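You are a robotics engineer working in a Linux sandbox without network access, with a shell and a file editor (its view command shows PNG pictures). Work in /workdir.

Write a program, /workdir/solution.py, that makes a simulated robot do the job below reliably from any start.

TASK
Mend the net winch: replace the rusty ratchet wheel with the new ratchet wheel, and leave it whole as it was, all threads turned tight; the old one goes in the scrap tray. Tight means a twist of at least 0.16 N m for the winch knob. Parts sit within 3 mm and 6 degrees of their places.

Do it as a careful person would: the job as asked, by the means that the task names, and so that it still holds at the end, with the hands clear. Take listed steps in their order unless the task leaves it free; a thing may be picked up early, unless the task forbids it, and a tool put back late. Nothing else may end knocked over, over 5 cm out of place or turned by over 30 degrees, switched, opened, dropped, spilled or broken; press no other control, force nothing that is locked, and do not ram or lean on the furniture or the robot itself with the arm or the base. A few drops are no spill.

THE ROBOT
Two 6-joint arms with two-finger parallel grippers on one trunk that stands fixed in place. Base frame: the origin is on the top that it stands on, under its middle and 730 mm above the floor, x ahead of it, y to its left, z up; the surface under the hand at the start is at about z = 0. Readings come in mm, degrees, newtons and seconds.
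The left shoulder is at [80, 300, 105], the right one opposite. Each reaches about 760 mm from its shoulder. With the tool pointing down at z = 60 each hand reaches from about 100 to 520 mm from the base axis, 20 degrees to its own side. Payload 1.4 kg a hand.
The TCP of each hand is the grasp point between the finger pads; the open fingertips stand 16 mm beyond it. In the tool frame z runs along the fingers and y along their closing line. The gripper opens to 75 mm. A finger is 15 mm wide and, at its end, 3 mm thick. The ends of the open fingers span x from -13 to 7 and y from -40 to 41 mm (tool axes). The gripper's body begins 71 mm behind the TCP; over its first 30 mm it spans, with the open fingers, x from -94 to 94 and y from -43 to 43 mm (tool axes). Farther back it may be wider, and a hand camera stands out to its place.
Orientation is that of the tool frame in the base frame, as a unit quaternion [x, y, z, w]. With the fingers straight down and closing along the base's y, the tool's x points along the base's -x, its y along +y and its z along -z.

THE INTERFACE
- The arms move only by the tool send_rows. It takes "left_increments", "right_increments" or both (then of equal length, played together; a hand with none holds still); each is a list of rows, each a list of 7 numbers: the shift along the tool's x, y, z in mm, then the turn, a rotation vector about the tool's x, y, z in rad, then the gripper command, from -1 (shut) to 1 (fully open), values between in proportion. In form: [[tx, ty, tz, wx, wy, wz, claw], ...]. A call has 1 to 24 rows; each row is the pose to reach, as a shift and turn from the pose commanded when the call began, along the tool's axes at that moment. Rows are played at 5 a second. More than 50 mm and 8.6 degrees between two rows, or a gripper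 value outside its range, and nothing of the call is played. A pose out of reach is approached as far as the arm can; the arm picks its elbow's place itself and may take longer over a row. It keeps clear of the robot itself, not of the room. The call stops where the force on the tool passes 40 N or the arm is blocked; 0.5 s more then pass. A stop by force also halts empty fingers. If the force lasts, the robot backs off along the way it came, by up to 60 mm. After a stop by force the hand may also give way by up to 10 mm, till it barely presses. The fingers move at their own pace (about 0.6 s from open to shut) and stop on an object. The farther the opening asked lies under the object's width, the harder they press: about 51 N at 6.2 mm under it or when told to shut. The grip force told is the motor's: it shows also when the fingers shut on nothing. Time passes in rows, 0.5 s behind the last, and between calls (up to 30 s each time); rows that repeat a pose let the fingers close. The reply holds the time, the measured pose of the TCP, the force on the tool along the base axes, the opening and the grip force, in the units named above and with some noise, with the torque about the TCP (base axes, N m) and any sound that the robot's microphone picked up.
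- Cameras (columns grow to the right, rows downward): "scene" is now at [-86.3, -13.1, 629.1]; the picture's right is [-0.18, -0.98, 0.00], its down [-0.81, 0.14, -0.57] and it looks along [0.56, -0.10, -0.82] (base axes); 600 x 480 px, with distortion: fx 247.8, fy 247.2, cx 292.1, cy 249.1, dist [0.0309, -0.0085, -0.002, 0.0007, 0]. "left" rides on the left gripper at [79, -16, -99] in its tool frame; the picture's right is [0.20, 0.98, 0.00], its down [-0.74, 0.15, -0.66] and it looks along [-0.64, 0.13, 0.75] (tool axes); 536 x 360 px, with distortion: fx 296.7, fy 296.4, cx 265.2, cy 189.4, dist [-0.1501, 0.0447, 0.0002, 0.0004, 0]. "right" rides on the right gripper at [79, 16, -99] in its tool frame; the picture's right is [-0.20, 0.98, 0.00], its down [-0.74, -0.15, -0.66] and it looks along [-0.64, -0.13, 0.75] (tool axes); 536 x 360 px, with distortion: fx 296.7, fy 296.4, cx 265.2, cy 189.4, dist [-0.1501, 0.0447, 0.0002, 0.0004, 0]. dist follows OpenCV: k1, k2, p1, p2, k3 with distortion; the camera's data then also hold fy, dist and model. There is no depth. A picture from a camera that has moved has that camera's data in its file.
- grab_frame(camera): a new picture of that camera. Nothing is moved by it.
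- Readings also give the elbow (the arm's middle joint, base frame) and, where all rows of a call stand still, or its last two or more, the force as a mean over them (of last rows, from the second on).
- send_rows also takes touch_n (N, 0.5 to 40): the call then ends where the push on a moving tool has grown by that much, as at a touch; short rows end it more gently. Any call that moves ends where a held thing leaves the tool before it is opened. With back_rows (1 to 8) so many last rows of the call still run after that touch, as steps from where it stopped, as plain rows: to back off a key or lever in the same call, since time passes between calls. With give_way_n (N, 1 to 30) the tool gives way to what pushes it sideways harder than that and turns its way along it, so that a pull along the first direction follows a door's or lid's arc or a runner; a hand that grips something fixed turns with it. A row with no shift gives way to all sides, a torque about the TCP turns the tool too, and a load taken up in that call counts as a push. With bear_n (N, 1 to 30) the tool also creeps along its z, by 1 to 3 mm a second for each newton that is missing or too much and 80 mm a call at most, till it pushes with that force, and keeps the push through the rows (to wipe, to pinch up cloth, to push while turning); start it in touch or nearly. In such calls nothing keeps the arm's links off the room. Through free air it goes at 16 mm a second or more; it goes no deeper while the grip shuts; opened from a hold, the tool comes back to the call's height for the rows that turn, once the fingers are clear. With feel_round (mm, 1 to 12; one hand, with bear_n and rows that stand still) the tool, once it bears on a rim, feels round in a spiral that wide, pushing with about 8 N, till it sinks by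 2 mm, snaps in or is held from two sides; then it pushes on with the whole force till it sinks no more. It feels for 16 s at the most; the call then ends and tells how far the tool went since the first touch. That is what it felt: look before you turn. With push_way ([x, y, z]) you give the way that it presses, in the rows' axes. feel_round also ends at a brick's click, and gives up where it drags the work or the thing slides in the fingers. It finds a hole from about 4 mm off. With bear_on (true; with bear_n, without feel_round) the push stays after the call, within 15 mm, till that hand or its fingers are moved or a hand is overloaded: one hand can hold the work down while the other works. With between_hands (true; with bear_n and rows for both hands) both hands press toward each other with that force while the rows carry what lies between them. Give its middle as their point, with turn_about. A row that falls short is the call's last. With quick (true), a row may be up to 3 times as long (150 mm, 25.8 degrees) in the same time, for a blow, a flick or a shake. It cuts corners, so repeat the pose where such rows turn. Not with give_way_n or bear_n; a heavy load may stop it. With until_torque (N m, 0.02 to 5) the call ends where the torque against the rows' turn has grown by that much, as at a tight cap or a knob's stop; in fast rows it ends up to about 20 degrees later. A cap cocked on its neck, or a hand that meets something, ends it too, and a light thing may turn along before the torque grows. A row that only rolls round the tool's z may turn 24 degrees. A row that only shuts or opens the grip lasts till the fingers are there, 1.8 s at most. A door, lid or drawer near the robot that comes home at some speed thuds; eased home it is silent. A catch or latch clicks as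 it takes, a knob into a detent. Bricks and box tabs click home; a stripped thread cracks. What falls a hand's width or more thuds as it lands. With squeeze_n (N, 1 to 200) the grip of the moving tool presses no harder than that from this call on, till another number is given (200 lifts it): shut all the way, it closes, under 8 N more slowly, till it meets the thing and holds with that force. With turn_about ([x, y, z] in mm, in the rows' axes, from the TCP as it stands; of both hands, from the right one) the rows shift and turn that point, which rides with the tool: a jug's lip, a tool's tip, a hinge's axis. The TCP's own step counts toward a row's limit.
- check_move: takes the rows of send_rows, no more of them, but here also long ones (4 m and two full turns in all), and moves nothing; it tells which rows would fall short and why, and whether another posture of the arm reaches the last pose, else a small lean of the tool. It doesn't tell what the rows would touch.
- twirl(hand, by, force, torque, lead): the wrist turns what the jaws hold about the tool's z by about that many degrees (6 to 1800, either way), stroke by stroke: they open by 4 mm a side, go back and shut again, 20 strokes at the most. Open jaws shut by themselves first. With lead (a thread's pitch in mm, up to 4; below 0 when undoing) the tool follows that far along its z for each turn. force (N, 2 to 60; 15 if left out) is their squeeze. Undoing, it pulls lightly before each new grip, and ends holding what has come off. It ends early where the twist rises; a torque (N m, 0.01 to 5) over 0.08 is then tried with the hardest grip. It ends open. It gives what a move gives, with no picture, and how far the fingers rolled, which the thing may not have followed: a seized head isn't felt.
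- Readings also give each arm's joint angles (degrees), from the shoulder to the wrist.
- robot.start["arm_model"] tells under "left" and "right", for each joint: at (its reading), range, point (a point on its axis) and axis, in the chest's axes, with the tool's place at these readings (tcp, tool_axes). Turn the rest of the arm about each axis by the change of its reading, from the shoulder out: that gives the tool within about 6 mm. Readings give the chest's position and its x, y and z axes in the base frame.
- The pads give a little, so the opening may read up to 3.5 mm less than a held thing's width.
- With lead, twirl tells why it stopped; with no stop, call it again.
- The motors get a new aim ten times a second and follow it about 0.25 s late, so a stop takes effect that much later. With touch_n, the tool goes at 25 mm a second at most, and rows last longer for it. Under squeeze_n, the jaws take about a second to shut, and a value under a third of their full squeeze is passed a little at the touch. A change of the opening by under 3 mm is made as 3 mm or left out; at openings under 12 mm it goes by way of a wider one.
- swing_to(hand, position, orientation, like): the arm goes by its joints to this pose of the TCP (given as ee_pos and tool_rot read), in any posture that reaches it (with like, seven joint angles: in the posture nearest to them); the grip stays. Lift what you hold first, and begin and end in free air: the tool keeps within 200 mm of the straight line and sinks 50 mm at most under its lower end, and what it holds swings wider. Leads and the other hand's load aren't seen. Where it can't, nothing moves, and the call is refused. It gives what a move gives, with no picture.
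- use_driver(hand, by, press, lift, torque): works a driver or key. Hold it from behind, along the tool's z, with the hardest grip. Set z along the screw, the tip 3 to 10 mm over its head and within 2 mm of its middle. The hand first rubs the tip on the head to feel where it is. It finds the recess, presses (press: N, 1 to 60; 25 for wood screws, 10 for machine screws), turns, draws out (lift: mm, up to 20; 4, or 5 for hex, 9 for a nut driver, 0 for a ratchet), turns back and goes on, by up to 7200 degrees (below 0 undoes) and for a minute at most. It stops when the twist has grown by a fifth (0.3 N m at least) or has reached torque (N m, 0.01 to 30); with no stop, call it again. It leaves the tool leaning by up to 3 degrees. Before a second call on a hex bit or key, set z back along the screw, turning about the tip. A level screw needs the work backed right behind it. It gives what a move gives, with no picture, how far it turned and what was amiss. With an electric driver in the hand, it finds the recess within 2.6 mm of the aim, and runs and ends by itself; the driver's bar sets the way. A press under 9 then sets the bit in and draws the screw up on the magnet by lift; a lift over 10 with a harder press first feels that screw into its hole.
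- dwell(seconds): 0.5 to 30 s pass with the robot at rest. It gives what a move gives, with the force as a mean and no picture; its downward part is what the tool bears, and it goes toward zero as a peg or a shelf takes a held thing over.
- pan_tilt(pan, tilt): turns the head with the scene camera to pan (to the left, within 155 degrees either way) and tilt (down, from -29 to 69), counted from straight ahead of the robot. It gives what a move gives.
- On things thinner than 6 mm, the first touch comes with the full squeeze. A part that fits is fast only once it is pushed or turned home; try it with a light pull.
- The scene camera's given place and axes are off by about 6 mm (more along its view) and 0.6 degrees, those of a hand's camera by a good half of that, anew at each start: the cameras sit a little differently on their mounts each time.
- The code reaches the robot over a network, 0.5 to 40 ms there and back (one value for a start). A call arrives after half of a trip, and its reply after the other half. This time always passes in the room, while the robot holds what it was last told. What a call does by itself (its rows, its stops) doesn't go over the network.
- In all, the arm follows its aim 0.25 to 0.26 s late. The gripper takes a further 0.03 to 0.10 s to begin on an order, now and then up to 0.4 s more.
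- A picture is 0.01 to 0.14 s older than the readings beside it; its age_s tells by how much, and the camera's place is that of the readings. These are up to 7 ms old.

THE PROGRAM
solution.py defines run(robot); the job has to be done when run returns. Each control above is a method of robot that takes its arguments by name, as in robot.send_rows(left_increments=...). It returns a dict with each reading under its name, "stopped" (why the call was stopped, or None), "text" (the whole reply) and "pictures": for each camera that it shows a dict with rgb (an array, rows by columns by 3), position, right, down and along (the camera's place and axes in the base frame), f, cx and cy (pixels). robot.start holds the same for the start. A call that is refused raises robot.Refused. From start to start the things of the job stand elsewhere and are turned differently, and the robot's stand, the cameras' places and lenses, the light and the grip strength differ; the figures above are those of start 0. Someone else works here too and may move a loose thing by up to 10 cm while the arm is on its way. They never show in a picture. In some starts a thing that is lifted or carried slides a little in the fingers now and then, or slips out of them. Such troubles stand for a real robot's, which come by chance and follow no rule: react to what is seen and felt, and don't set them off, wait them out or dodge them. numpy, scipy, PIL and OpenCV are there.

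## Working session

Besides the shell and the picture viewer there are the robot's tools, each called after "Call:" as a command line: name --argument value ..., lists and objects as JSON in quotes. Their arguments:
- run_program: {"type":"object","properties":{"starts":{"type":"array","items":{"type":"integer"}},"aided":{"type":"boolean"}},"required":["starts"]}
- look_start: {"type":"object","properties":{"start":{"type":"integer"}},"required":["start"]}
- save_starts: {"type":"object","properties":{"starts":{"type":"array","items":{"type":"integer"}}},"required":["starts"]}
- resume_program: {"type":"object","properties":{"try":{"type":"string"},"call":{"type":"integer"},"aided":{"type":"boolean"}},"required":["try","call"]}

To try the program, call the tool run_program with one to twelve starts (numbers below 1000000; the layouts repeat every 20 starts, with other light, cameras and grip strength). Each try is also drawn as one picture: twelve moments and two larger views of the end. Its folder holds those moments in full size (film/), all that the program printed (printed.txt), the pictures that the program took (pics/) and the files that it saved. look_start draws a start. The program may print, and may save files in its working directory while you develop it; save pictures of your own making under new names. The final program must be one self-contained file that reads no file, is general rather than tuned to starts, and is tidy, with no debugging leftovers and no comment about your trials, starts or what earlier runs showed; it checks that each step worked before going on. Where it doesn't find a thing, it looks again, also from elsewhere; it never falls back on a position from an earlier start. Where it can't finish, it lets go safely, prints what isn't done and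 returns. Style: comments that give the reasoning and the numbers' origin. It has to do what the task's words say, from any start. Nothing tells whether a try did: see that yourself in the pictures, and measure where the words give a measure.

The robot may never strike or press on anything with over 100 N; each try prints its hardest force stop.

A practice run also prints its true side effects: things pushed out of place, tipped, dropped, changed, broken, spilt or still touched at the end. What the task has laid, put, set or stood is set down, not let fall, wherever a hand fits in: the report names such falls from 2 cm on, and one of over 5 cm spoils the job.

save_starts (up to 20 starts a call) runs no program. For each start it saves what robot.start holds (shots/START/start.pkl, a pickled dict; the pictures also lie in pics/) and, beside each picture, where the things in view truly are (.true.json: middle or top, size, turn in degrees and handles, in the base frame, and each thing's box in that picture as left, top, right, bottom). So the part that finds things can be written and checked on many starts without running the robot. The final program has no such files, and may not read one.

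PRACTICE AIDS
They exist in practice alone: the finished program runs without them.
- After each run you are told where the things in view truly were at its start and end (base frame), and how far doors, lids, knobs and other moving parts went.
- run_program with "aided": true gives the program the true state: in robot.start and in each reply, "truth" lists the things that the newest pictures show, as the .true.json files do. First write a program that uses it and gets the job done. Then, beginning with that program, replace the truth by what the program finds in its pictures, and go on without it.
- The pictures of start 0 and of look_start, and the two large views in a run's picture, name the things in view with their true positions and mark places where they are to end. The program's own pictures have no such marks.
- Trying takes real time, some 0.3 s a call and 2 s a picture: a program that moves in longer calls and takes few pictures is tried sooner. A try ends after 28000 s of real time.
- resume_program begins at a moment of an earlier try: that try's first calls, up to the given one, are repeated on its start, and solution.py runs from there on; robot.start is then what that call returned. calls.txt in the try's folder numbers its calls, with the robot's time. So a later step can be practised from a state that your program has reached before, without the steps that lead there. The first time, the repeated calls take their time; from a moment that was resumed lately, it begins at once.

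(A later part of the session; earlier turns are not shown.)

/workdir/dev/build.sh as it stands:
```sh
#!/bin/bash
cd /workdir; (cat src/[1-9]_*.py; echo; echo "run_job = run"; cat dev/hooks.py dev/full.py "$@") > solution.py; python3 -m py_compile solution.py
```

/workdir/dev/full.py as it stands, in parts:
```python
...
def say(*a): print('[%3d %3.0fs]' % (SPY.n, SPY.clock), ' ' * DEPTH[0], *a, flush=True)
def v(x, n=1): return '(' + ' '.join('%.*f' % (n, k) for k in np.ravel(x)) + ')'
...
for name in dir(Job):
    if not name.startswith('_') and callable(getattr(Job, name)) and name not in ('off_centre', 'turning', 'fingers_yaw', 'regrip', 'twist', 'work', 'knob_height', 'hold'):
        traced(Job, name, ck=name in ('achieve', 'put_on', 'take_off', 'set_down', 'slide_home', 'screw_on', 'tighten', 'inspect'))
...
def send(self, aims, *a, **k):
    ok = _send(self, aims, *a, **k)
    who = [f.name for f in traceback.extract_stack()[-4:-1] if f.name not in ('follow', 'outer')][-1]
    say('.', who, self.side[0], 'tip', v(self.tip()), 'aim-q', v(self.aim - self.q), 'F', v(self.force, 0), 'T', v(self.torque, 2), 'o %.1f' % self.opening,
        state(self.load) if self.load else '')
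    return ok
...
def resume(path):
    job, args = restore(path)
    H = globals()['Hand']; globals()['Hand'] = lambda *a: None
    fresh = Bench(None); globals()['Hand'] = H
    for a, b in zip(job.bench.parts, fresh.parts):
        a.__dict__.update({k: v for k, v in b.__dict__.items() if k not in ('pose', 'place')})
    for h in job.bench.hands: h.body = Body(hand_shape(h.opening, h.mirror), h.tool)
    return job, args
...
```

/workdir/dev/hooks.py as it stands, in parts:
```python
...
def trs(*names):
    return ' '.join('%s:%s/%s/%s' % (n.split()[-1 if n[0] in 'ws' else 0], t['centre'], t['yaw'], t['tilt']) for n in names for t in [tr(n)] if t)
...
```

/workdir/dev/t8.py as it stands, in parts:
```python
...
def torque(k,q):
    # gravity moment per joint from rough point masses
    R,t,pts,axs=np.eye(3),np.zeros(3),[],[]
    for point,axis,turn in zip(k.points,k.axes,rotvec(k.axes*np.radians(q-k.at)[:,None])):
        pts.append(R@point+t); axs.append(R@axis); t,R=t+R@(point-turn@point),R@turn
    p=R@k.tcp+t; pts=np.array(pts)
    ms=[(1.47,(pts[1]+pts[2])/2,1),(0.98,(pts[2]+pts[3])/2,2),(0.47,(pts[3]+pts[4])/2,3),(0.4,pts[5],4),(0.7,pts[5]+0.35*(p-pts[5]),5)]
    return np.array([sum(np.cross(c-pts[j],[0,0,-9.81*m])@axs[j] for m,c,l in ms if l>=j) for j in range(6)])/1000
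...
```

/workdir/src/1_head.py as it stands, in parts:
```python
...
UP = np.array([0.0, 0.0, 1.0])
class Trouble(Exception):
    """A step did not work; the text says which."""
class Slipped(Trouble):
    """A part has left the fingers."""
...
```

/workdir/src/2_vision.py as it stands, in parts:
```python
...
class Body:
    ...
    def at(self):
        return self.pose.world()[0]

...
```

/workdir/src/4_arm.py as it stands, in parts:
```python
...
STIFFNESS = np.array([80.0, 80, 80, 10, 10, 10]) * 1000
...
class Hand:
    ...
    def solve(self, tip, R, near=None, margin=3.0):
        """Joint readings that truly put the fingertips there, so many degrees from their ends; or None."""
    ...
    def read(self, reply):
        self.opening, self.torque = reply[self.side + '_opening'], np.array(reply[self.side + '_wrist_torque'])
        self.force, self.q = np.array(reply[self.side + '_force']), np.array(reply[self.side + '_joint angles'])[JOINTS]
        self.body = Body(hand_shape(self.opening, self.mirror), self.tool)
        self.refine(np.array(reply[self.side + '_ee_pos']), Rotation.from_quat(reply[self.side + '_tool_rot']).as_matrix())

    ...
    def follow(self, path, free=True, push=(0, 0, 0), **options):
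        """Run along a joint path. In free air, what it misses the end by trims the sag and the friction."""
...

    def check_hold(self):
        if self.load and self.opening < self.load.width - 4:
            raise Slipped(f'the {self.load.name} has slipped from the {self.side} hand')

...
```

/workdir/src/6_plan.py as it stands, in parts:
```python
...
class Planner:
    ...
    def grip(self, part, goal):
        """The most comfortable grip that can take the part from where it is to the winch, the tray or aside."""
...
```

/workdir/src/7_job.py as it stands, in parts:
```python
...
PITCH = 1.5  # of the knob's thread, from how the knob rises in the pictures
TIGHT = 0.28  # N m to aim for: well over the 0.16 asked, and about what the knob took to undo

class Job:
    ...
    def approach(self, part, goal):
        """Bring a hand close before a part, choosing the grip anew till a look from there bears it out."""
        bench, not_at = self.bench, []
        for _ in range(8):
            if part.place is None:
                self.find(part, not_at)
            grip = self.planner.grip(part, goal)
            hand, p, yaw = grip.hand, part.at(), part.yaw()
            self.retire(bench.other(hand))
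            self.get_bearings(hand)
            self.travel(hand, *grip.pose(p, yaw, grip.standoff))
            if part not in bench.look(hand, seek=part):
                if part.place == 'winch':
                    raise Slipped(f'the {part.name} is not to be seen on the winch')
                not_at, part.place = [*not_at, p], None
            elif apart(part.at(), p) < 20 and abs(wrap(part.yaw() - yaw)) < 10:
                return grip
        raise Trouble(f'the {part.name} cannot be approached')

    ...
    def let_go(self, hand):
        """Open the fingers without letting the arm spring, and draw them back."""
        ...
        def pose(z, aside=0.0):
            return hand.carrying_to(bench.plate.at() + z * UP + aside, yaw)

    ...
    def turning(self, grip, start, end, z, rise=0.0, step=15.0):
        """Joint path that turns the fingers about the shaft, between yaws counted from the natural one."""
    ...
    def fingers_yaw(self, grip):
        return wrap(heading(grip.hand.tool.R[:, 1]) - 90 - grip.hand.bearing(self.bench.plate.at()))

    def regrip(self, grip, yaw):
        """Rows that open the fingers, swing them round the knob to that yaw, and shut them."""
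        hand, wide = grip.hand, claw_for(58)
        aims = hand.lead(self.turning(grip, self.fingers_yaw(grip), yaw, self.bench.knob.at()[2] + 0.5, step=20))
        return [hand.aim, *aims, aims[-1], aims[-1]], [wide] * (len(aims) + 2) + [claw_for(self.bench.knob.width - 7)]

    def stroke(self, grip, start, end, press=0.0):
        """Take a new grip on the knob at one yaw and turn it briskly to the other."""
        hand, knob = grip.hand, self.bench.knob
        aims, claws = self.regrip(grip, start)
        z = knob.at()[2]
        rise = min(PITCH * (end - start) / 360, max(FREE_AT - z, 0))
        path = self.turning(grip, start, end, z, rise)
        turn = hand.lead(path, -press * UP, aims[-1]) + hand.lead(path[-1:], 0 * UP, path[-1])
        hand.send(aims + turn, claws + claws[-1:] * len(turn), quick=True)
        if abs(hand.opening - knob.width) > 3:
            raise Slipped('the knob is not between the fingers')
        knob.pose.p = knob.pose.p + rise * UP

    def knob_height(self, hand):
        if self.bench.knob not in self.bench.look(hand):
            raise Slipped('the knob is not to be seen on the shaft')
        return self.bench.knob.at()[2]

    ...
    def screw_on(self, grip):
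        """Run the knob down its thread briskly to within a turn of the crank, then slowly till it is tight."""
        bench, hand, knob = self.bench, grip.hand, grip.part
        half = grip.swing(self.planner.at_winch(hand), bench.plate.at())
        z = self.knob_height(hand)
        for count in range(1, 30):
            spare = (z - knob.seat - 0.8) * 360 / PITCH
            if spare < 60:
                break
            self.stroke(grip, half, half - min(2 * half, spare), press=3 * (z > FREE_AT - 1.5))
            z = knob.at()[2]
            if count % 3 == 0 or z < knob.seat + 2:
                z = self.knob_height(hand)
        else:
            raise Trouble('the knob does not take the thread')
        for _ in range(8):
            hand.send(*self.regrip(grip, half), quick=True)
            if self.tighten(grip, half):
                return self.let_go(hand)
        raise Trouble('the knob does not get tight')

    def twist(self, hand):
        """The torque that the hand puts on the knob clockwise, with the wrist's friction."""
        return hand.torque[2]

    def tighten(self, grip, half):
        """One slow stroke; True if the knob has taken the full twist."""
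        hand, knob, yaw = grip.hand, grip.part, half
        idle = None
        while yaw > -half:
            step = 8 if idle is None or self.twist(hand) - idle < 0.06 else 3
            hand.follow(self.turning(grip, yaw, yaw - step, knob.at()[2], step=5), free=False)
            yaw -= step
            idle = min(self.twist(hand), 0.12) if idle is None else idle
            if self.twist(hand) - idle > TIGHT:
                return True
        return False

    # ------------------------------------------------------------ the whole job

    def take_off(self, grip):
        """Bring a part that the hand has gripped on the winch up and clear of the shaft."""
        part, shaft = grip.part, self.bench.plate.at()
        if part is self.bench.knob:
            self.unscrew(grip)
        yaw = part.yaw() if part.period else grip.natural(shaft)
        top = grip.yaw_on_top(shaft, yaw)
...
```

```bash
cd /workdir; cut -c1-200 runs/015_start0/printed.txt | grep -v "  winch (" | sed 's/ crank:\[.*//' | sed -n 1,190p
```

```text
CHECKPOINT 161_step call 161
[161   0s]  carry knob winch
[161   0s]   take knob winch
[161   0s]    approach knob winch
[162   0s]     retire left
[162   0s]      travel left (277.4 401.5 160.0) .
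[164 239s]       . travel l tip (274.3 400.9 162.2) aim-q (0.1 -0.7 0.8 0.2 0.7 0.7) F (4 2 3) T (0.01 -0.07 -0.07) o 74.9 
[164 239s]     get_bearings right
[164 239s]     travel right (397.4 -210.4 55.9) .
[166 241s]      . travel r tip (397.9 -212.7 56.7) aim-q (-0.1 0.8 0.3 -1.0 0.4 0.0) F (0 0 3) T (0.02 0.08 -0.02) o 74.7 
[167 241s]     LOOK r d(0.2 0.1 -0.1) r(0.0 -0.1 -0.0) knob:0.69 cpu 0.1
[167 241s]             knob (402.8 -206.7 11.0)/-132.8/0.0 T-est (-5.8 -14.3 -0.0)/65/0
[168 243s]    . move r tip (401.7 -207.5 37.9) aim-q (0.4 0.9 0.3 -0.6 -0.3 -0.7) F (0 -1 2) T (-0.03 0.06 -0.06) o 74.7 
[169 243s]    LOOK r d(0.3 -0.2 -0.1) r(-0.0 -0.1 -0.0) knob:0.65 cpu 0.1
[169 243s]            knob (403.2 -205.3 11.0)/-132.8/0.0 T-est (-6.2 -15.7 -0.0)/65/0
[170 244s]    . move r tip (404.6 -206.0 16.9) aim-q (0.5 1.0 0.1 -0.5 -0.4 -0.6) F (-2 -0 2) T (-0.06 0.10 -0.04) o 74.7 
[171 246s]    . set_opening r tip (405.3 -205.5 17.0) aim-q (0.5 1.0 0.1 -0.4 -0.3 -0.5) F (-2 -2 1) T (-0.07 0.00 -0.07) o 34.2 
[172 247s]   . move r tip (403.7 -206.2 37.4) aim-q (0.4 -1.0 -1.7 1.4 -0.3 -0.3) F (-1 -1 -4) T (-0.05 -0.09 -0.04) o 34.2 knob (401.6 -206.7 31.4)/-133.0/0.5 T-est (-5.7 -15.3 -0.4)/66/3
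CHECKPOINT 172_put_on call 172
[172 247s]   put_on Grip(right knob off 148 tilt 12)
[172 247s]    thread_on Grip(right knob off 148 tilt 12) -99.0
[172 247s]     travel right (294.2 -33.9 153.0) .
[174 250s]      . travel r tip (292.1 -33.8 154.6) aim-q (0.0 1.2 -1.5 1.0 -0.2 0.2) F (-3 -3 -3) T (0.01 -0.07 0.03) o 34.2 knob (290.7 -35.4 148.7)/-98.3/0.2 T-est (-1.7 -11.6 -0.7)/66/2
[174 250s]     watch left
[174 250s]      travel left (187.3 116.5 150.0) .
[176 253s]       . travel l tip (184.0 113.6 151.7) aim-q (-0.2 -0.8 0.9 -0.9 0.3 -1.0) F (1 -2 3) T (0.03 0.11 0.01) o 74.9 
[178 253s]     LOOK r d(-0.5 -1.1 -1.2) r(-0.1 0.2 -0.1) l d(-0.6 -0.3 0.5) r(-0.2 0.1 0.0) winch:0.57 new w:0.47 drum:0.71 crank:0.48 knob:0.65 cpu 0.3
[178 253s]             knob (290.4 -36.6 148.5)/-98.3/2.7 T-est (-2.5 -10.7 -0.5)/66/2
[179 254s]     . move r tip (295.5 -34.4 137.4) aim-q (-0.2 -1.2 0.3 -0.7 -0.5 0.5) F (4 5 2) T (-0.09 0.01 0.05) o 34.2 knob (294.3 -35.9 132.4)/-99.3/0.4 T-est (-2.3 -10.2 -0.4)/66/0
[181 254s]     LOOK r d(-0.2 0.2 -0.5) r(-0.0 0.0 0.2) l d(0.4 0.0 -0.6) r(-0.0 -0.1 -0.2) winch:0.61 new w:0.45 drum:0.71 crank:0.48 knob:0.62 cpu 0.3
[181 254s]             knob (294.0 -35.8 132.0)/-99.1/1.2 T-est (-2.1 -10.3 0.0)/66/0
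[182 256s]     . nudge r tip (296.0 -33.3 136.9) aim-q (-0.3 -1.2 0.4 -0.6 -0.6 0.5) F (3 3 2) T (-0.10 0.04 0.02) o 34.2 knob (294.7 -34.9 132.0)/-99.1/1.0 T-est (-2.7 -10.2 -0.0)/66/0
[183 257s]     . nudge r tip (294.5 -32.8 137.7) aim-q (-0.2 -1.1 0.3 -0.5 -0.3 0.5) F (4 4 3) T (-0.11 0.02 0.00) o 34.2 knob (293.2 -34.4 132.8)/-99.0/0.6 T-est (-3.3 -10.6 0.2)/66/1
[184 258s]     . nudge r tip (293.8 -33.7 137.7) aim-q (-0.2 -1.1 0.3 0.9 -0.3 -0.3) F (4 4 2) T (0.02 -0.09 -0.03) o 34.2 knob (292.5 -35.3 132.8)/-98.9/0.9 T-est (-2.5 -9.8 0.2)/66/0
[185 258s]     . nudge r tip (293.3 -34.7 137.6) aim-q (-0.2 -1.1 0.3 0.7 -0.4 -0.3) F (2 4 1) T (0.00 -0.09 -0.05) o 34.2 knob (292.0 -36.4 132.7)/-98.8/1.2 T-est (-3.0 -9.7 0.3)/66/0
[186 260s]     . move r tip (294.3 -34.0 129.1) aim-q (-0.2 -1.2 0.8 -1.3 -0.3 0.7) F (4 5 3) T (-0.13 0.09 0.04) o 34.2 knob (293.0 -35.6 124.2)/-99.0/0.2 T-est (-3.0 -10.4 -0.2)/67/0
[186 260s]    lower right (292.9 -35.3 124.0) -99.0
[187 261s]     . move r tip (294.5 -33.8 129.1) aim-q (-0.1 -0.1 0.8 -1.2 -0.1 0.4) F (3 4 7) T (-0.17 0.08 0.04) o 34.2 knob (293.3 -35.3 124.1)/-99.3/1.0 T-est (-3.2 -10.6 -0.1)/67/0
[188 262s]    . relax r tip (294.5 -33.8 129.3) aim-q (-0.0 0.0 -0.5 0.1 0.1 0.3) F (-0 0 1) T (0.04 -0.04 0.01) o 34.2 
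[188 262s]    retire left
[188 262s]     travel left (277.4 401.5 160.0) .
[190 265s]      . travel l tip (276.0 404.2 159.7) aim-q (0.2 0.6 -0.8 0.6 0.4 0.7) F (-3 -1 -4) T (0.05 -0.05 -0.04) o 74.9 
CHECKPOINT 190_screw_on call 190
[190 265s]    screw_on Grip(right knob off 148 tilt 12)
[191 265s]     LOOK r d(-0.5 0.1 -0.2) r(0.1 0.1 -0.2) winch:0.82 new w:0.47 drum:0.70 crank:0.52 knob:0.60 cpu 0.2
[191 265s]             knob (293.0 -35.3 123.8)/-99.2/0.0 T-est (-3.0 -10.7 0.2)/67/0
[191 265s]     stroke Grip(right knob off 148 tilt 12) 65 -65 press=3
[192 270s]      . stroke r tip (291.3 -35.2 130.4) aim-q (-0.3 1.1 -1.3 0.8 1.3 1.5) F (-2 -3 0) T (0.07 0.06 0.08) o 34.2 
[192 270s]     stroke Grip(right knob off 148 tilt 12) 65 -65 press=3
[193 275s]      . stroke r tip (291.7 -35.3 130.3) aim-q (-0.1 1.0 -1.1 0.7 1.6 1.7) F (-4 -3 0) T (0.14 0.14 0.07) o 34.7 
[193 275s]     stroke Grip(right knob off 148 tilt 12) 65 -65 press=3
[194 280s]      . stroke r tip (291.3 -35.2 129.9) aim-q (-0.3 0.9 -0.8 0.3 1.3 1.2) F (-4 -4 -0) T (0.28 0.04 0.06) o 34.9 
[195 280s]     LOOK r d(-0.3 0.7 0.3) r(0.1 -0.2 0.0) winch:0.52 new w:0.49 drum:0.70 crank:0.49 knob:0.59 cpu 0.2
[195 280s]             knob (293.2 -35.2 122.6)/-99.4/0.0 T-est (-3.2 -10.8 -0.6)/54/0
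[195 280s]     stroke Grip(right knob off 148 tilt 12) 65 -65 press=3
[196 285s]      . stroke r tip (291.0 -34.6 130.3) aim-q (-0.2 1.1 -1.1 0.6 1.7 1.5) F (-4 -4 0) T (0.48 -0.08 0.06) o 34.7 
[196 285s]     stroke Grip(right knob off 148 tilt 12) 65 -65 press=0
[197 290s]      . stroke r tip (290.6 -34.3 128.8) aim-q (-0.3 1.0 -1.1 0.7 1.7 1.6) F (-5 -5 -1) T (0.13 0.10 0.07) o 34.4 
[197 290s]     stroke Grip(right knob off 148 tilt 12) 65 -65 press=0
[198 295s]      . stroke r tip (290.8 -34.4 128.8) aim-q (-0.2 1.0 -1.0 0.5 1.7 1.5) F (-5 -4 0) T (0.13 0.18 0.05) o 33.9 
[199 295s]     LOOK r d(-0.6 0.2 0.2) r(0.0 -0.1 -0.0) winch:0.54 new w:0.47 drum:0.71 crank:0.50 knob:0.59 cpu 0.2
[199 295s]             knob (293.4 -35.3 120.8)/-99.4/0.0 T-est (-3.4 -10.7 0.2)/39/0
[199 295s]     stroke Grip(right knob off 148 tilt 12) 65 -65 press=0
[200 300s]      . stroke r tip (290.8 -34.4 128.3) aim-q (-0.2 0.9 -0.9 0.4 1.8 1.4) F (-4 -4 -0) T (0.24 0.14 0.05) o 34.2 
[200 300s]     stroke Grip(right knob off 148 tilt 12) 65 -65 press=0
[201 305s]      . stroke r tip (289.6 -34.2 127.6) aim-q (-0.2 0.9 -0.9 0.3 2.0 1.4) F (-6 -6 0) T (0.68 -0.12 0.04) o 34.7 
[201 305s]     stroke Grip(right knob off 148 tilt 12) 65 -65 press=0
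[202 310s]      . stroke r tip (290.1 -34.4 127.5) aim-q (-0.4 1.2 -1.1 0.5 1.6 1.4) F (-5 -5 0) T (0.41 -0.06 0.04) o 34.9 
[203 310s]     LOOK r d(-0.2 0.3 0.1) r(0.0 -0.1 -0.1) winch:0.52 new w:0.48 drum:0.70 crank:0.50 knob:0.60 cpu 0.2
[203 310s]             knob (293.3 -35.2 119.3)/-99.5/0.0 T-est (-3.3 -10.8 -0.3)/23/0
[203 310s]     stroke Grip(right knob off 148 tilt 12) 65 -65 press=0
[204 315s]      . stroke r tip (290.5 -34.1 126.3) aim-q (-0.4 1.0 -1.0 0.5 1.6 1.5) F (-4 -4 0) T (0.12 0.12 0.09) o 34.7 
[204 315s]     stroke Grip(right knob off 148 tilt 12) 65 -65 press=0
[205 320s]      . stroke r tip (290.6 -34.1 125.9) aim-q (-0.4 1.1 -1.2 0.7 1.4 1.3) F (-5 -5 0) T (0.22 0.11 0.06) o 34.2 
[205 320s]     stroke Grip(right knob off 148 tilt 12) 65 -65 press=0
[206 325s]      . stroke r tip (290.1 -34.2 125.3) aim-q (-0.2 1.0 -1.1 0.5 2.0 1.3) F (-6 -5 0) T (0.57 -0.01 0.06) o 33.9 
[207 325s]     LOOK r d(-0.3 0.1 -0.1) r(-0.0 0.0 -0.1) winch:0.52 new w:0.48 drum:0.68 crank:0.50 knob:0.56 cpu 0.1
[207 325s]             knob (293.4 -35.2 117.6)/-99.4/0.0 T-est (-3.4 -10.8 0.4)/8/0
[207 325s]     stroke Grip(right knob off 148 tilt 12) 65 -65 press=0
[208 330s]      . stroke r tip (290.9 -34.6 125.8) aim-q (-0.2 1.2 -1.1 0.6 1.7 1.7) F (-4 -4 -0) T (0.21 0.13 0.06) o 34.1 
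[208 330s]     stroke Grip(right knob off 148 tilt 12) 65 -65 press=0
[209 336s]      . stroke r tip (290.0 -34.4 123.2) aim-q (-0.1 1.0 -1.3 0.6 2.2 1.5) F (-5 -6 0) T (0.67 -0.01 0.06) o 34.7 
[210 336s]     LOOK r d(-0.3 0.4 0.1) r(-0.1 0.1 0.0) winch:0.51 new w:0.47 drum:0.68 crank:0.50 knob:0.57 cpu 0.2
[210 336s]             knob (293.2 -35.2 116.6)/-99.5/0.0 T-est (-3.2 -10.8 0.4)/119/0
[210 336s]     stroke Grip(right knob off 148 tilt 12) 65 -65 press=0
[211 341s]      . stroke r tip (290.7 -34.2 124.2) aim-q (-0.2 0.8 -0.6 0.1 1.8 1.5) F (-5 -5 0) T (0.42 0.02 0.04) o 34.7 
[212 341s]     LOOK r d(-0.2 0.1 0.6) r(0.1 -0.0 -0.1) winch:0.51 new w:0.48 drum:0.69 crank:0.49 knob:0.58 cpu 0.2
[212 341s]             knob (293.3 -35.0 116.2)/-99.4/0.0 T-est (-3.3 -11.0 -0.2)/-6/0
[212 341s]     stroke Grip(right knob off 148 tilt 12) 65 -32.5 press=0
[213 345s]      . stroke r tip (290.9 -35.8 123.9) aim-q (-0.2 1.0 -1.0 0.1 1.3 1.5) F (-4 -5 -0) T (0.43 0.17 0.08) o 34.7 
[214 345s]     LOOK r d(-0.6 0.1 0.3) r(0.1 0.0 -0.1) winch:0.58 new w:0.46 drum:0.66 crank:0.51 knob:0.64 cpu 0.2
[214 345s]             knob (293.4 -34.9 115.6)/-99.5/0.0 T-est (-3.4 -11.1 0.4)/-100/0
[215 349s]     . screw_on r tip (292.7 -34.1 123.3) aim-q (0.3 0.8 -0.8 0.6 -0.3 -0.8) F (-4 -3 -0) T (-0.10 -0.05 -0.08) o 34.6 
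CHECKPOINT 215_tighten call 215
[216 350s]     . tighten r tip (292.8 -34.2 123.3) aim-q (0.2 -1.0 0.8 -1.3 0.4 0.9) F (4 3 3) T (-0.01 0.14 0.07) o 34.6 
[216 350s]     yaw 60 60.3 knob:[290.0, -46.0, 123.0]/159.0/0
[217 351s]     . tighten r tip (292.7 -34.3 123.3) aim-q (0.2 -1.0 0.7 -1.3 0.3 0.6) F (3 2 2) T (0.08 0.18 0.08) o 34.6 
[217 351s]     yaw 55 55.1 knob:[290.0, -46.0, 123.0]/154.0/0
[218 352s]     . tighten r tip (293.5 -35.4 123.0) aim-q (-0.2 -1.0 0.6 -1.3 0.4 0.8) F (6 4 5) T (-0.02 0.43 0.04) o 34.6 
[218 352s]     yaw 50 50.0 knob:[290.0, -46.0, 123.0]/149.0/0
[219 353s]     . tighten r tip (292.3 -34.6 123.1) aim-q (0.1 -1.0 0.7 -1.5 0.4 0.9) F (5 4 3) T (0.10 0.39 0.08) o 34.4 
[219 353s]     yaw 45 45.3 knob:[290.0, -46.0, 123.0]/144.0/0
[220 354s]     . tighten r tip (293.3 -35.3 123.3) aim-q (-0.2 -1.1 0.9 -1.6 0.5 0.7) F (5 2 3) T (-0.01 0.46 0.08) o 34.4 
[220 354s]     yaw 40 39.9 knob:[290.0, -46.0, 123.0]/139.0/0
[221 356s]     . tighten r tip (293.1 -35.3 123.2) aim-q (-0.1 -1.1 0.8 -1.6 0.5 0.5) F (5 4 4) T (0.05 0.40 0.09) o 34.4 
[221 356s]     yaw 35 34.8 knob:[290.0, -46.0, 123.0]/134.0/0
[222 357s]     . tighten r tip (292.3 -34.7 123.1) aim-q (0.2 -1.1 0.9 -1.7 0.5 0.9) F (5 2 3) T (0.16 0.35 0.03) o 34.4 
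[222 357s]     yaw 30 30.3 knob:[290.0, -46.0, 123.0]/129.0/0
[223 358s]     . tighten r tip (293.2 -35.7 123.0) aim-q (-0.1 -1.2 1.0 -1.8 0.7 0.9) F (4 3 2) T (0.13 0.29 0.08) o 34.4 
[223 358s]     yaw 25 25.2 knob:[290.0, -46.0, 123.0]/124.0/0
[224 359s]     . tighten r tip (291.7 -34.7 123.2) aim-q (0.1 -1.1 0.9 -1.8 0.5 0.9) F (6 2 2) T (0.29 0.54 0.02) o 34.4 
[224 359s]     yaw 20 20.4 knob:[290.0, -46.0, 123.0]/119.0/0
[225 360s]     . tighten r tip (292.6 -35.5 123.0) aim-q (-0.2 -1.1 0.8 -1.7 0.7 0.7) F (5 3 4) T (0.16 0.39 0.10) o 34.4 
[225 360s]     yaw 15 15.0 knob:[290.0, -46.0, 123.0]/114.0/0
[226 361s]     . tighten r tip (292.6 -35.5 123.0) aim-q (-0.1 -1.1 0.9 -1.8 0.9 0.9) F (4 3 4) T (0.18 0.39 0.07) o 34.4 
[226 361s]     yaw 10 10.2 knob:[290.0, -46.0, 123.0]/109.0/0
[227 362s]     . tighten r tip (291.4 -34.9 123.1) aim-q (0.2 -1.0 0.7 -1.7 0.9 0.8) F (6 1 1) T (0.35 0.50 0.04) o 34.4 
[227 362s]     yaw 5 5.4 knob:[290.0, -46.0, 123.0]/104.0/0
[228 364s]     . tighten r tip (292.2 -35.5 123.1) aim-q (-0.1 -1.0 0.8 -1.8 0.9 0.5) F (4 2 4) T (0.27 0.35 0.07) o 34.4 
[228 364s]     yaw 0 -0.2 knob:[290.0, -46.0, 123.0]/98.0/0
[229 365s]     . tighten r tip (291.1 -34.7 122.9) aim-q (0.2 -1.0 0.7 -1.7 1.0 0.9) F (4 0 2) T (0.48 0.32 0.06) o 34.4 
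[229 365s]     yaw -5 -4.6 knob:[290.0, -46.0, 123.0]/94.0/0
[230 366s]     . tighten r tip (292.3 -35.6 122.8) aim-q (-0.1 -0.9 0.5 -1.5 1.1 1.0) F (4 3 4) T (0.30 0.30 0.04) o 34.4 
[230 366s]     yaw -10 -9.8 knob:[290.0, -46.0, 123.0]/89.0/0
[231 367s]     . tighten r tip (291.2 -35.1 123.1) aim-q (0.2 -0.8 0.4 0.3 1.0 0.9) F (3 1 3) T (0.45 0.17 0.05) o 34.4 
[231 367s]     yaw -15 -14.5 knob:[290.0, -46.0, 123.0]/83.0/0
[232 368s]     . tighten r tip (292.5 -36.0 122.8) aim-q (-0.1 0.9 0.6 0.2 1.0 1.0) F (-0 -1 6) T (0.44 0.06 0.08) o 34.4 
[232 368s]     yaw -20 -19.7 knob:[290.0, -46.0, 122.0]/78.0/0
[233 369s]     . tighten r tip (291.3 -35.0 122.7) aim-q (0.1 1.0 0.4 0.4 1.0 1.2) F (-0 -3 4) T (0.39 0.07 0.04) o 34.4 
[233 369s]     yaw -25 -24.3 knob:[290.0, -46.0, 122.0]/74.0/0
[234 370s]     . tighten r tip (292.2 -35.7 122.6) aim-q (-0.2 1.1 0.3 0.5 0.9 0.8) F (-2 -2 4) T (0.29 0.08 0.09) o 34.4 
[234 370s]     yaw -30 -29.8 knob:[290.0, -46.0, 122.0]/68.0/0
[235 371s]     . tighten r tip (292.1 -35.7 122.6) aim-q (-0.2 1.1 0.2 0.6 0.9 0.9) F (-2 -2 1) T (0.23 0.06 0.03) o 34.2 
[235 371s]     yaw -35 -34.7 knob:[290.0, -46.0, 122.0]/63.0/0
[236 372s]     . tighten r tip (292.2 -35.4 122.8) aim-q (-0.3 1.2 -1.4 0.7 0.8 0.8) F (-5 -5 -0) T (0.47 0.00 0.07) o 34.2 
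[236 372s]     yaw -40 -39.7 knob:[290.0, -46.0, 122.0]/58.0/0
[237 374s]     . tighten r tip (292.0 -35.2 122.9) aim-q (-0.3 1.2 -1.3 0.7 0.9 0.7) F (-4 -4 1) T (0.33 0.04 0.10) o 34.4 
[237 374s]     yaw -45 -44.8 knob:[290.0, -46.0, 122.0]/53.0/0
[238 375s]     . tighten r tip (291.9 -35.0 122.8) aim-q (-0.3 1.1 -1.3 0.6 0.9 0.7) F (-5 -6 -0) T (0.48 -0.12 0.06) o 34.2 
[238 375s]     yaw -50 -49.8 knob:[290.0, -46.0, 122.0]/48.0/0
[239 376s]     . tighten r tip (291.8 -34.9 122.8) aim-q (-0.3 1.1 -1.3 0.7 1.1 1.0) F (-5 -5 0) T (0.28 0.00 0.08) o 34.2 
[239 376s]     yaw -55 -54.5 knob:[290.0, -46.0, 122.0]/43.0/0
[240 377s]     . tighten r tip (291.9 -34.8 122.7) aim-q (-0.3 1.0 -1.2 0.6 1.1 0.7) F (-5 -6 -0) T (0.48 -0.11 0.09) o 34.2 
[240 377s]     yaw -60 -59.8 knob:[290.0, -46.0, 122.0]/38.0/0
[241 378s]     . tighten r tip (291.8 -34.8 122.6) aim-q (-0.4 1.2 -1.4 0.9 1.0 0.9) F (-5 -4 0) T (0.09 0.08 0.08) o 34.2 
[241 378s]     yaw -65 -64.5 knob:[290.0, -46.0, 122.0]/33.0/0
[242 382s]     . screw_on r tip (292.9 -35.3 122.9) aim-q (0.3 1.0 -1.2 0.8 -0.5 -0.5) F (-4 -4 1) T (-0.05 -0.08 -0.11) o 33.9 
CHECKPOINT 242_tighten call 242
[243 383s]     . tighten r tip (293.0 -35.6 122.8) aim-q (0.3 -0.8 0.4 -1.1 0.3 0.7) F (4 3 4) T (0.01 0.20 0.04) o 33.9 
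[243 383s]     yaw 60 60.0 knob:[290.0, -46.0, 122.0]/33.0/0
[244 384s]     . tighten r tip (292.9 -35.8 122.8) aim-q (0.3 -0.9 0.5 -1.3 0.3 0.8) F (4 2 4) T (0.11 0.30 0.07) o 33.9 
[244 384s]     yaw 55 55.1 knob:[290.0, -46.0, 122.0]/28.0/0
[245 385s]     . tighten r tip (292.5 -35.7 123.0) aim-q (0.2 -0.9 0.5 -1.3 0.2 0.5) F (5 3 4) T (0.12 0.28 0.03) o 33.9 
[245 385s]     yaw 50 49.8 knob:[290.0, -46.0, 122.0]/23.0/0
[246 386s]     . tighten r tip (292.2 -35.9 123.0) aim-q (0.2 -1.0 0.7 -1.7 0.3 0.6) F (6 2 3) T (0.13 0.30 0.07) o 33.9 
[246 386s]     yaw 45 45.0 knob:[290.0, -46.0, 122.0]/18.0/0
[247 387s]     . tighten r tip (292.0 -35.8 122.8) aim-q (0.1 -0.9 0.5 -1.5 0.2 0.9) F (4 2 2) T (0.03 0.42 0.08) o 33.9 
[247 387s]     yaw 40 40.4 knob:[290.0, -46.0, 122.0]/13.0/0
[248 388s]     . tighten r tip (293.1 -37.0 122.8) aim-q (-0.2 -0.9 0.5 -1.6 0.2 0.8) F (4 2 3) T (0.05 0.20 0.03) o 33.9 
[248 388s]     yaw 35 35.0 knob:[290.0, -46.0, 122.0]/8.0/0
[249 390s]     . tighten r tip (293.1 -37.3 122.8) aim-q (-0.1 -0.9 0.5 -1.6 0.3 1.0) F (2 2 1) T (-0.04 0.29 0.06) o 33.9 
[249 390s]     yaw 30 30.1 knob:[290.0, -46.0, 122.0]/3.0/0
[250 391s]     . tighten r tip (291.3 -35.9 122.7) aim-q (0.1 -0.8 0.3 -1.5 0.4 0.8) F (4 3 3) T (0.07 0.42 0.07) o 33.9 
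[250 391s]     yaw 25 25.3 knob:[290.0, -46.0, 122.0]/-2.0/0
[251 392s]     . tighten r tip (292.3 -37.1 122.7) aim-q (-0.2 -0.8 0.4 -1.7 0.4 0.9) F (4 4 4) T (0.01 0.30 0.09) o 33.9 
[251 392s]     yaw 20 20.1 knob:[290.0, -46.0, 122.0]/-7.0/0
[252 393s]     . tighten r tip (292.2 -37.1 122.7) aim-q (-0.1 -0.9 0.5 -1.7 0.6 1.3) F (4 2 2) T (0.04 0.37 0.14) o 33.9 
[252 393s]     yaw 15 15.6 knob:[290.0, -46.0, 122.0]/-11.0/0
[253 394s]     . tighten r tip (292.2 -37.2 122.7) aim-q (-0.1 -0.9 0.5 -1.8 0.8 1.5) F (2 2 2) T (0.02 0.26 0.22) o 33.9 
[253 394s]     yaw 10 10.7 knob:[290.0, -46.0, 122.0]/-16.0/0
[254 395s]     . tighten r tip (290.6 -35.9 122.7) aim-q (0.0 -0.8 0.4 -1.7 0.7 1.8) F (4 2 0) T (0.27 0.50 0.24) o 33.9 
[254 395s]     yaw 5 6.4 knob:[290.0, -46.0, 122.0]/-20.0/0
[255 396s]     . tighten r tip (292.0 -36.8 122.8) aim-q (-0.2 -1.0 0.6 -1.9 0.8 2.1) F (3 2 0) T (0.02 0.37 0.33) o 33.9 
[255 396s]     yaw 0 1.5 knob:[290.0, -46.0, 122.0]/-25.0/0
[256 398s]     . tighten r tip (291.9 -36.6 122.8) aim-q (-0.3 -0.9 0.5 -1.7 0.9 2.6) F (2 2 3) T (0.05 0.20 0.37) o 33.9 
[256 398s]     yaw -5 -2.9 knob:[290.0, -46.0, 122.0]/-29.0/0
[257 399s]     . tighten r tip (291.8 -36.6 122.8) aim-q (-0.4 -0.8 0.4 -1.5 1.0 3.7) F (4 0 3) T (0.40 0.40 0.58) o 33.9 
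[257 399s]     yaw -10 -6.8 knob:[290.0, -46.0, 122.0]/-33.0/0
[257 399s]     let_go right
[258 400s]      . relax r tip (290.8 -37.0 122.7) aim-q (-0.1 0.1 -0.8 0.2 0.2 0.5) F (-0 0 -1) T (-0.03 0.02 0.03) o 75.0 
[259 402s]      . move r tip (284.4 -41.9 165.8) aim-q (0.2 0.5 -1.0 0.9 0.1 0.2) F (-3 -4 -4) T (0.03 -0.05 0.03) o 75.0 
CHECKPOINT 259_end call 259
real time 559 s, cpu 4 s, calls 259
```

View /workdir/runs/015_start0/film.png

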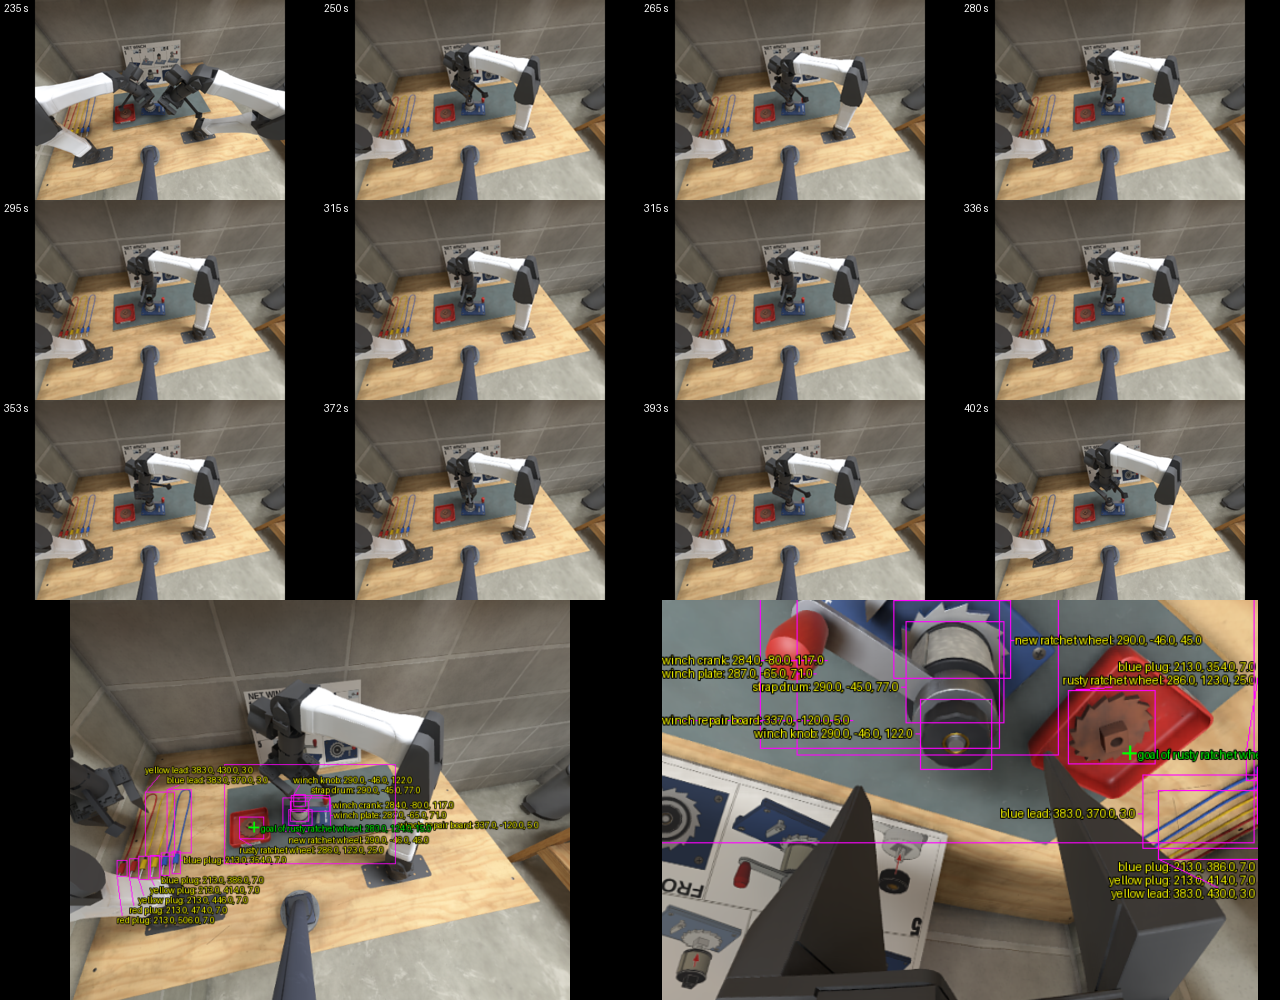

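```bash
cd /workdir; python3 - <<'E'
s=open('src/7_job.py').read()
a=s.index("        for _ in range(8):\n            hand.send(*self.regrip(grip, half), quick=True)"); b=s.index("    # ------------------------------------------------------------ the whole job")
s=s[:a]+'''        self.tighten(grip, half)
        self.let_go(hand)
        if self.knob_height(hand) > knob.seat + 1.5:
            raise Trouble('the knob jams before it is down')

    def tighten(self, grip, half):
        """Turn the knob on in steps, ever smaller as its twist rises: by 0.013 N m a degree once it bears."""
        hand, knob, twists, rise = grip.hand, grip.part, [], 0.1
        for _ in range(8):
            hand.send(*self.regrip(grip, half), quick=True)
            yaw = half
            while yaw > 5 - half:
                step = min(14 if rise < 0.07 else 6 if rise < 0.16 else 3, yaw + half)
                hand.follow(self.turning(grip, yaw, yaw - step, knob.at()[2], step=7.5), free=False)
                self.check_knob(hand)
                # What the wrist shows while the knob runs free is its own friction.
                twists.append(hand.twist())
                yaw, rise = yaw - step, twists[-1] - min(np.median(twists), 0.2)
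                if rise > TIGHT:
                    return
        raise Trouble('the knob does not get tight')

'''+s[b:]
s=s.replace('''        if abs(hand.opening - knob.width) > 3:
            raise Slipped('the knob is not between the fingers')
        knob.pose.p = knob.pose.p + rise * UP
''','''        self.check_knob(hand)
        knob.pose.p = knob.pose.p + rise * UP

    def check_knob(self, hand):
        if abs(hand.opening - self.bench.knob.width) > 3:
            raise Slipped('the knob is not between the fingers')
''')
s=s.replace("TIGHT = 0.28  # N m to aim for: well over the 0.16 asked, and about what the knob took to undo","TIGHT = 0.26  # N m to aim for: well over the 0.16 asked, and a little under what the knob takes to undo")
open('src/7_job.py','w').write(s)
s=open('src/4_arm.py').read()
s=s.replace('''    def check_hold(self):''','''    def twist(self):
        """N m put on the work clockwise from above: the mean of the noisy reading and what the joints' give shows."""
        give = np.linalg.solve(self.J.T, STIFFNESS * np.radians(self.aim - self.q))
        return (self.torque[2] - give[5] / 1000) / 2

    def check_hold(self):''')
open('src/4_arm.py','w').write(s)
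s=open('dev/full.py').read()
s=s.replace("'T', v(self.torque, 2),","'T', v(self.torque, 2), 'tw %.3f' % (2 * self.twist() - self.torque[2]),").replace("'twist', 'work',","'check_knob', 'work',")
open('dev/full.py','w').write(s)
E
cat > dev/r.py <<'E'
def main(robot):
    job, (grip, half) = resume('/workdir/runs/015_start0/ck_242_tighten.pkl')
    hand, knob = grip.hand, grip.part
    job.tighten(grip, half)
    say(trs('winch knob', 'winch crank', 'strap drum', 'new ratchet wheel', 'winch plate'))
    yaw = round(job.fingers_yaw(grip)) - 2
    # back off and forth again, then on beyond
    for step in [-4] * 9 + [4] * 9 + [1.5] * 24:
        hand.follow(job.turning(grip, yaw, yaw - step, knob.at()[2], step=5), free=False)
        yaw -= step
        say('yaw', yaw, '%.1f' % job.fingers_yaw(grip), trs('winch knob', 'winch crank', 'winch plate'))
    job.let_go(hand)
E
dev/build.sh dev/r.py
```

```text
(no output)
```

Call:
resume_program --try "015_start0" --call 242 --aided true

```text
start 0: the program ran to its end; ended at 433 s after 53 calls; force stops 0; side effects: none; picture: runs/016_start0/film.png
truly, at the start (base frame, mm): winch plate middle [287.0, -66.0, 71.0], turned -100.0 degrees; new ratchet wheel middle [230.0, -341.0, 21.0], turned -134.0 degrees; strap drum middle [290.0, -46.0, 77.0], turned -100.0 degrees; winch crank middle [284.0, -81.0, 117.0], turned -100.0 degrees; winch knob middle [290.0, -46.0, 122.0], turned -100.0 degrees; rusty ratchet wheel middle [290.0, -46.0, 45.0], turned -100.0 degrees; winch scrap top [283.0, 124.0, 15.0], turned -89.0 degrees; blue lead middle [383.0, 370.0, 3.0]; yellow lead middle [383.0, 430.0, 3.0]; blue plug middle [213.0, 354.0, 7.0], turned 90.0 degrees; winch repair board middle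 [337.0, -120.0, 5.0], turned -89.0 degrees; blue plug middle [213.0, 386.0, 7.0], turned 90.0 degrees; red lead middle [383.0, 490.0, 3.0]; scrap tray middle [283.0, 124.0, 25.0], turned -89.0 degrees; winch leaflet middle [623.0, -134.0, 133.0], turned -89.0 degrees; red plug middle [213.0, 506.0, 7.0], turned 90.0 degrees
truly, at the end (base frame, mm): winch plate middle [287.0, -65.0, 71.0], turned -101.0 degrees; new ratchet wheel middle [290.0, -46.0, 45.0], turned -10.0 degrees; strap drum middle [290.0, -45.0, 77.0], turned -101.0 degrees; winch crank middle [284.0, -80.0, 117.0], turned -100.0 degrees; winch knob middle [290.0, -46.0, 122.0], turned -33.0 degrees; rusty ratchet wheel middle [287.0, 123.0, 25.0], turned -38.0 degrees; winch scrap top [283.0, 124.0, 15.0], turned -89.0 degrees; blue plug middle [213.0, 386.0, 7.0], turned 90.0 degrees; yellow plug middle [213.0, 414.0, 7.0], turned 90.0 degrees; blue plug middle [213.0, 354.0, 7.0], turned 90.0 degrees; yellow plug middle [213.0, 446.0, 7.0], turned 90.0 degrees; red plug middle [213.0, 474.0, 7.0], turned 90.0 degrees; winch repair board middle [337.0, -120.0, 5.0], turned -89.0 degrees; blue lead middle [383.0, 370.0, 3.0]; yellow lead middle [383.0, 430.0, 3.0]; red plug middle [213.0, 506.0, 7.0], turned 90.0 degrees
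, 122.0]/-33.0/0 crank:[284.0, -80.0, 117.0]/-100.0/0 plate:[287.0, -65.0, 71.0]/-101.0/0
[286 424s]  . main r tip (295.5 -34.9 122.4) aim-q (-0.3 -0.8 0.3 1.2 0.4 2.1) F (4 3 1) T (0.24 0.13 0.28) tw 0.370 o 34.2 
[286 424s]  yaw -33.5 -32.0 knob:[290.0, -46.0, 122.0]/-33.0/0 crank:[284.0, -80.0, 117.0]/-100.0/0 plate:[287.0, -65.0, 71.0]/-101.0/0
[287 425s]  . main r tip (295.8 -34.8 122.4) aim-q (-0.3 -0.7 0.2 1.4 0.6 2.4) F (3 1 2) T (0.21 0.04 0.40) tw 0.436 o 34.1 
[287 425s]  yaw -35.0 -33.3 knob:[290.0, -46.0, 122.0]/-33.0/0 crank:[284.0, -80.0, 117.0]/-100.0/0 plate:[287.0, -65.0, 71.0]/-101.0/0
[288 426s]  . main r tip (295.9 -34.8 122.2) aim-q (-0.3 1.0 0.2 1.5 0.7 3.2) F (1 0 4) T (0.19 0.04 0.48) tw 0.622 o 33.9 
[288 426s]  yaw -36.5 -33.9 knob:[290.0, -46.0, 122.0]/-33.0/0 crank:[284.0, -80.0, 117.0]/-100.0/0 plate:[287.0, -65.0, 71.0]/-101.0/0
[289 427s]  . main r tip (296.0 -34.8 122.3) aim-q (-0.4 1.0 0.3 1.5 0.6 3.6) F (-1 -3 0) T (0.18 0.05 0.62) tw 0.680 o 33.9 
[289 427s]  yaw -38.0 -35.0 knob:[290.0, -46.0, 122.0]/-33.0/0 crank:[284.0, -80.0, 117.0]/-100.0/0 plate:[287.0, -65.0, 71.0]/-101.0/0
[290 428s]  . main r tip (296.4 -35.1 122.3) aim-q (-0.3 1.0 0.3 1.5 0.5 3.8) F (-0 -2 2) T (0.23 0.12 0.62) tw 0.726 o 33.8 
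[290 428s]  yaw -39.5 -36.3 knob:[290.0, -46.0, 122.0]/-33.0/0 crank:[284.0, -80.0, 117.0]/-100.0/0 plate:[287.0, -65.0, 71.0]/-101.0/0
[291 429s]  . main r tip (296.6 -34.9 122.3) aim-q (-0.4 1.1 0.2 1.8 0.7 4.9) F (0 -2 3) T (0.24 0.10 0.74) tw 0.937 o 33.8 
[291 429s]  yaw -41.0 -36.7 knob:[290.0, -46.0, 122.0]/-33.0/0 crank:[284.0, -80.0, 117.0]/-100.0/0 plate:[287.0, -65.0, 71.0]/-101.0/0
[292 430s]  . main r tip (296.6 -35.1 122.3) aim-q (-0.4 1.1 0.2 1.9 0.8 5.7) F (-1 -3 1) T (0.26 0.15 0.90) tw 1.086 o 33.8 
[292 430s]  yaw -42.5 -37.4 knob:[290.0, -46.0, 122.0]/-33.0/0 crank:[284.0, -80.0, 117.0]/-100.0/0 plate:[287.0, -65.0, 71.0]/-101.0/0
[293 431s]  . main r tip (296.7 -35.2 122.3) aim-q (-0.5 1.1 0.1 2.0 0.6 6.0) F (-2 -3 0) T (0.21 0.13 0.96) tw 1.137 o 33.9 
[293 431s]  yaw -44.0 -38.6 knob:[290.0, -46.0, 122.0]/-33.0/0 crank:[284.0, -80.0, 117.0]/-100.0/0 plate:[287.0, -65.0, 71.0]/-101.0/0
[293 431s]  let_go right
[294 432s]   . relax r tip (296.5 -34.2 122.1) aim-q (-0.0 0.1 -0.8 0.5 0.4 0.5) F (-0 0 -0) T (0.07 0.01 0.02) tw 0.163 o 74.6 
[295 433s]   . move r tip (289.4 -35.2 165.8) aim-q (0.5 1.0 -1.4 1.4 0.5 0.4) F (-3 -3 -3) T (0.08 -0.01 0.03) tw 0.249 o 74.6 
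real time 197 s, cpu 1 s, calls 295
```

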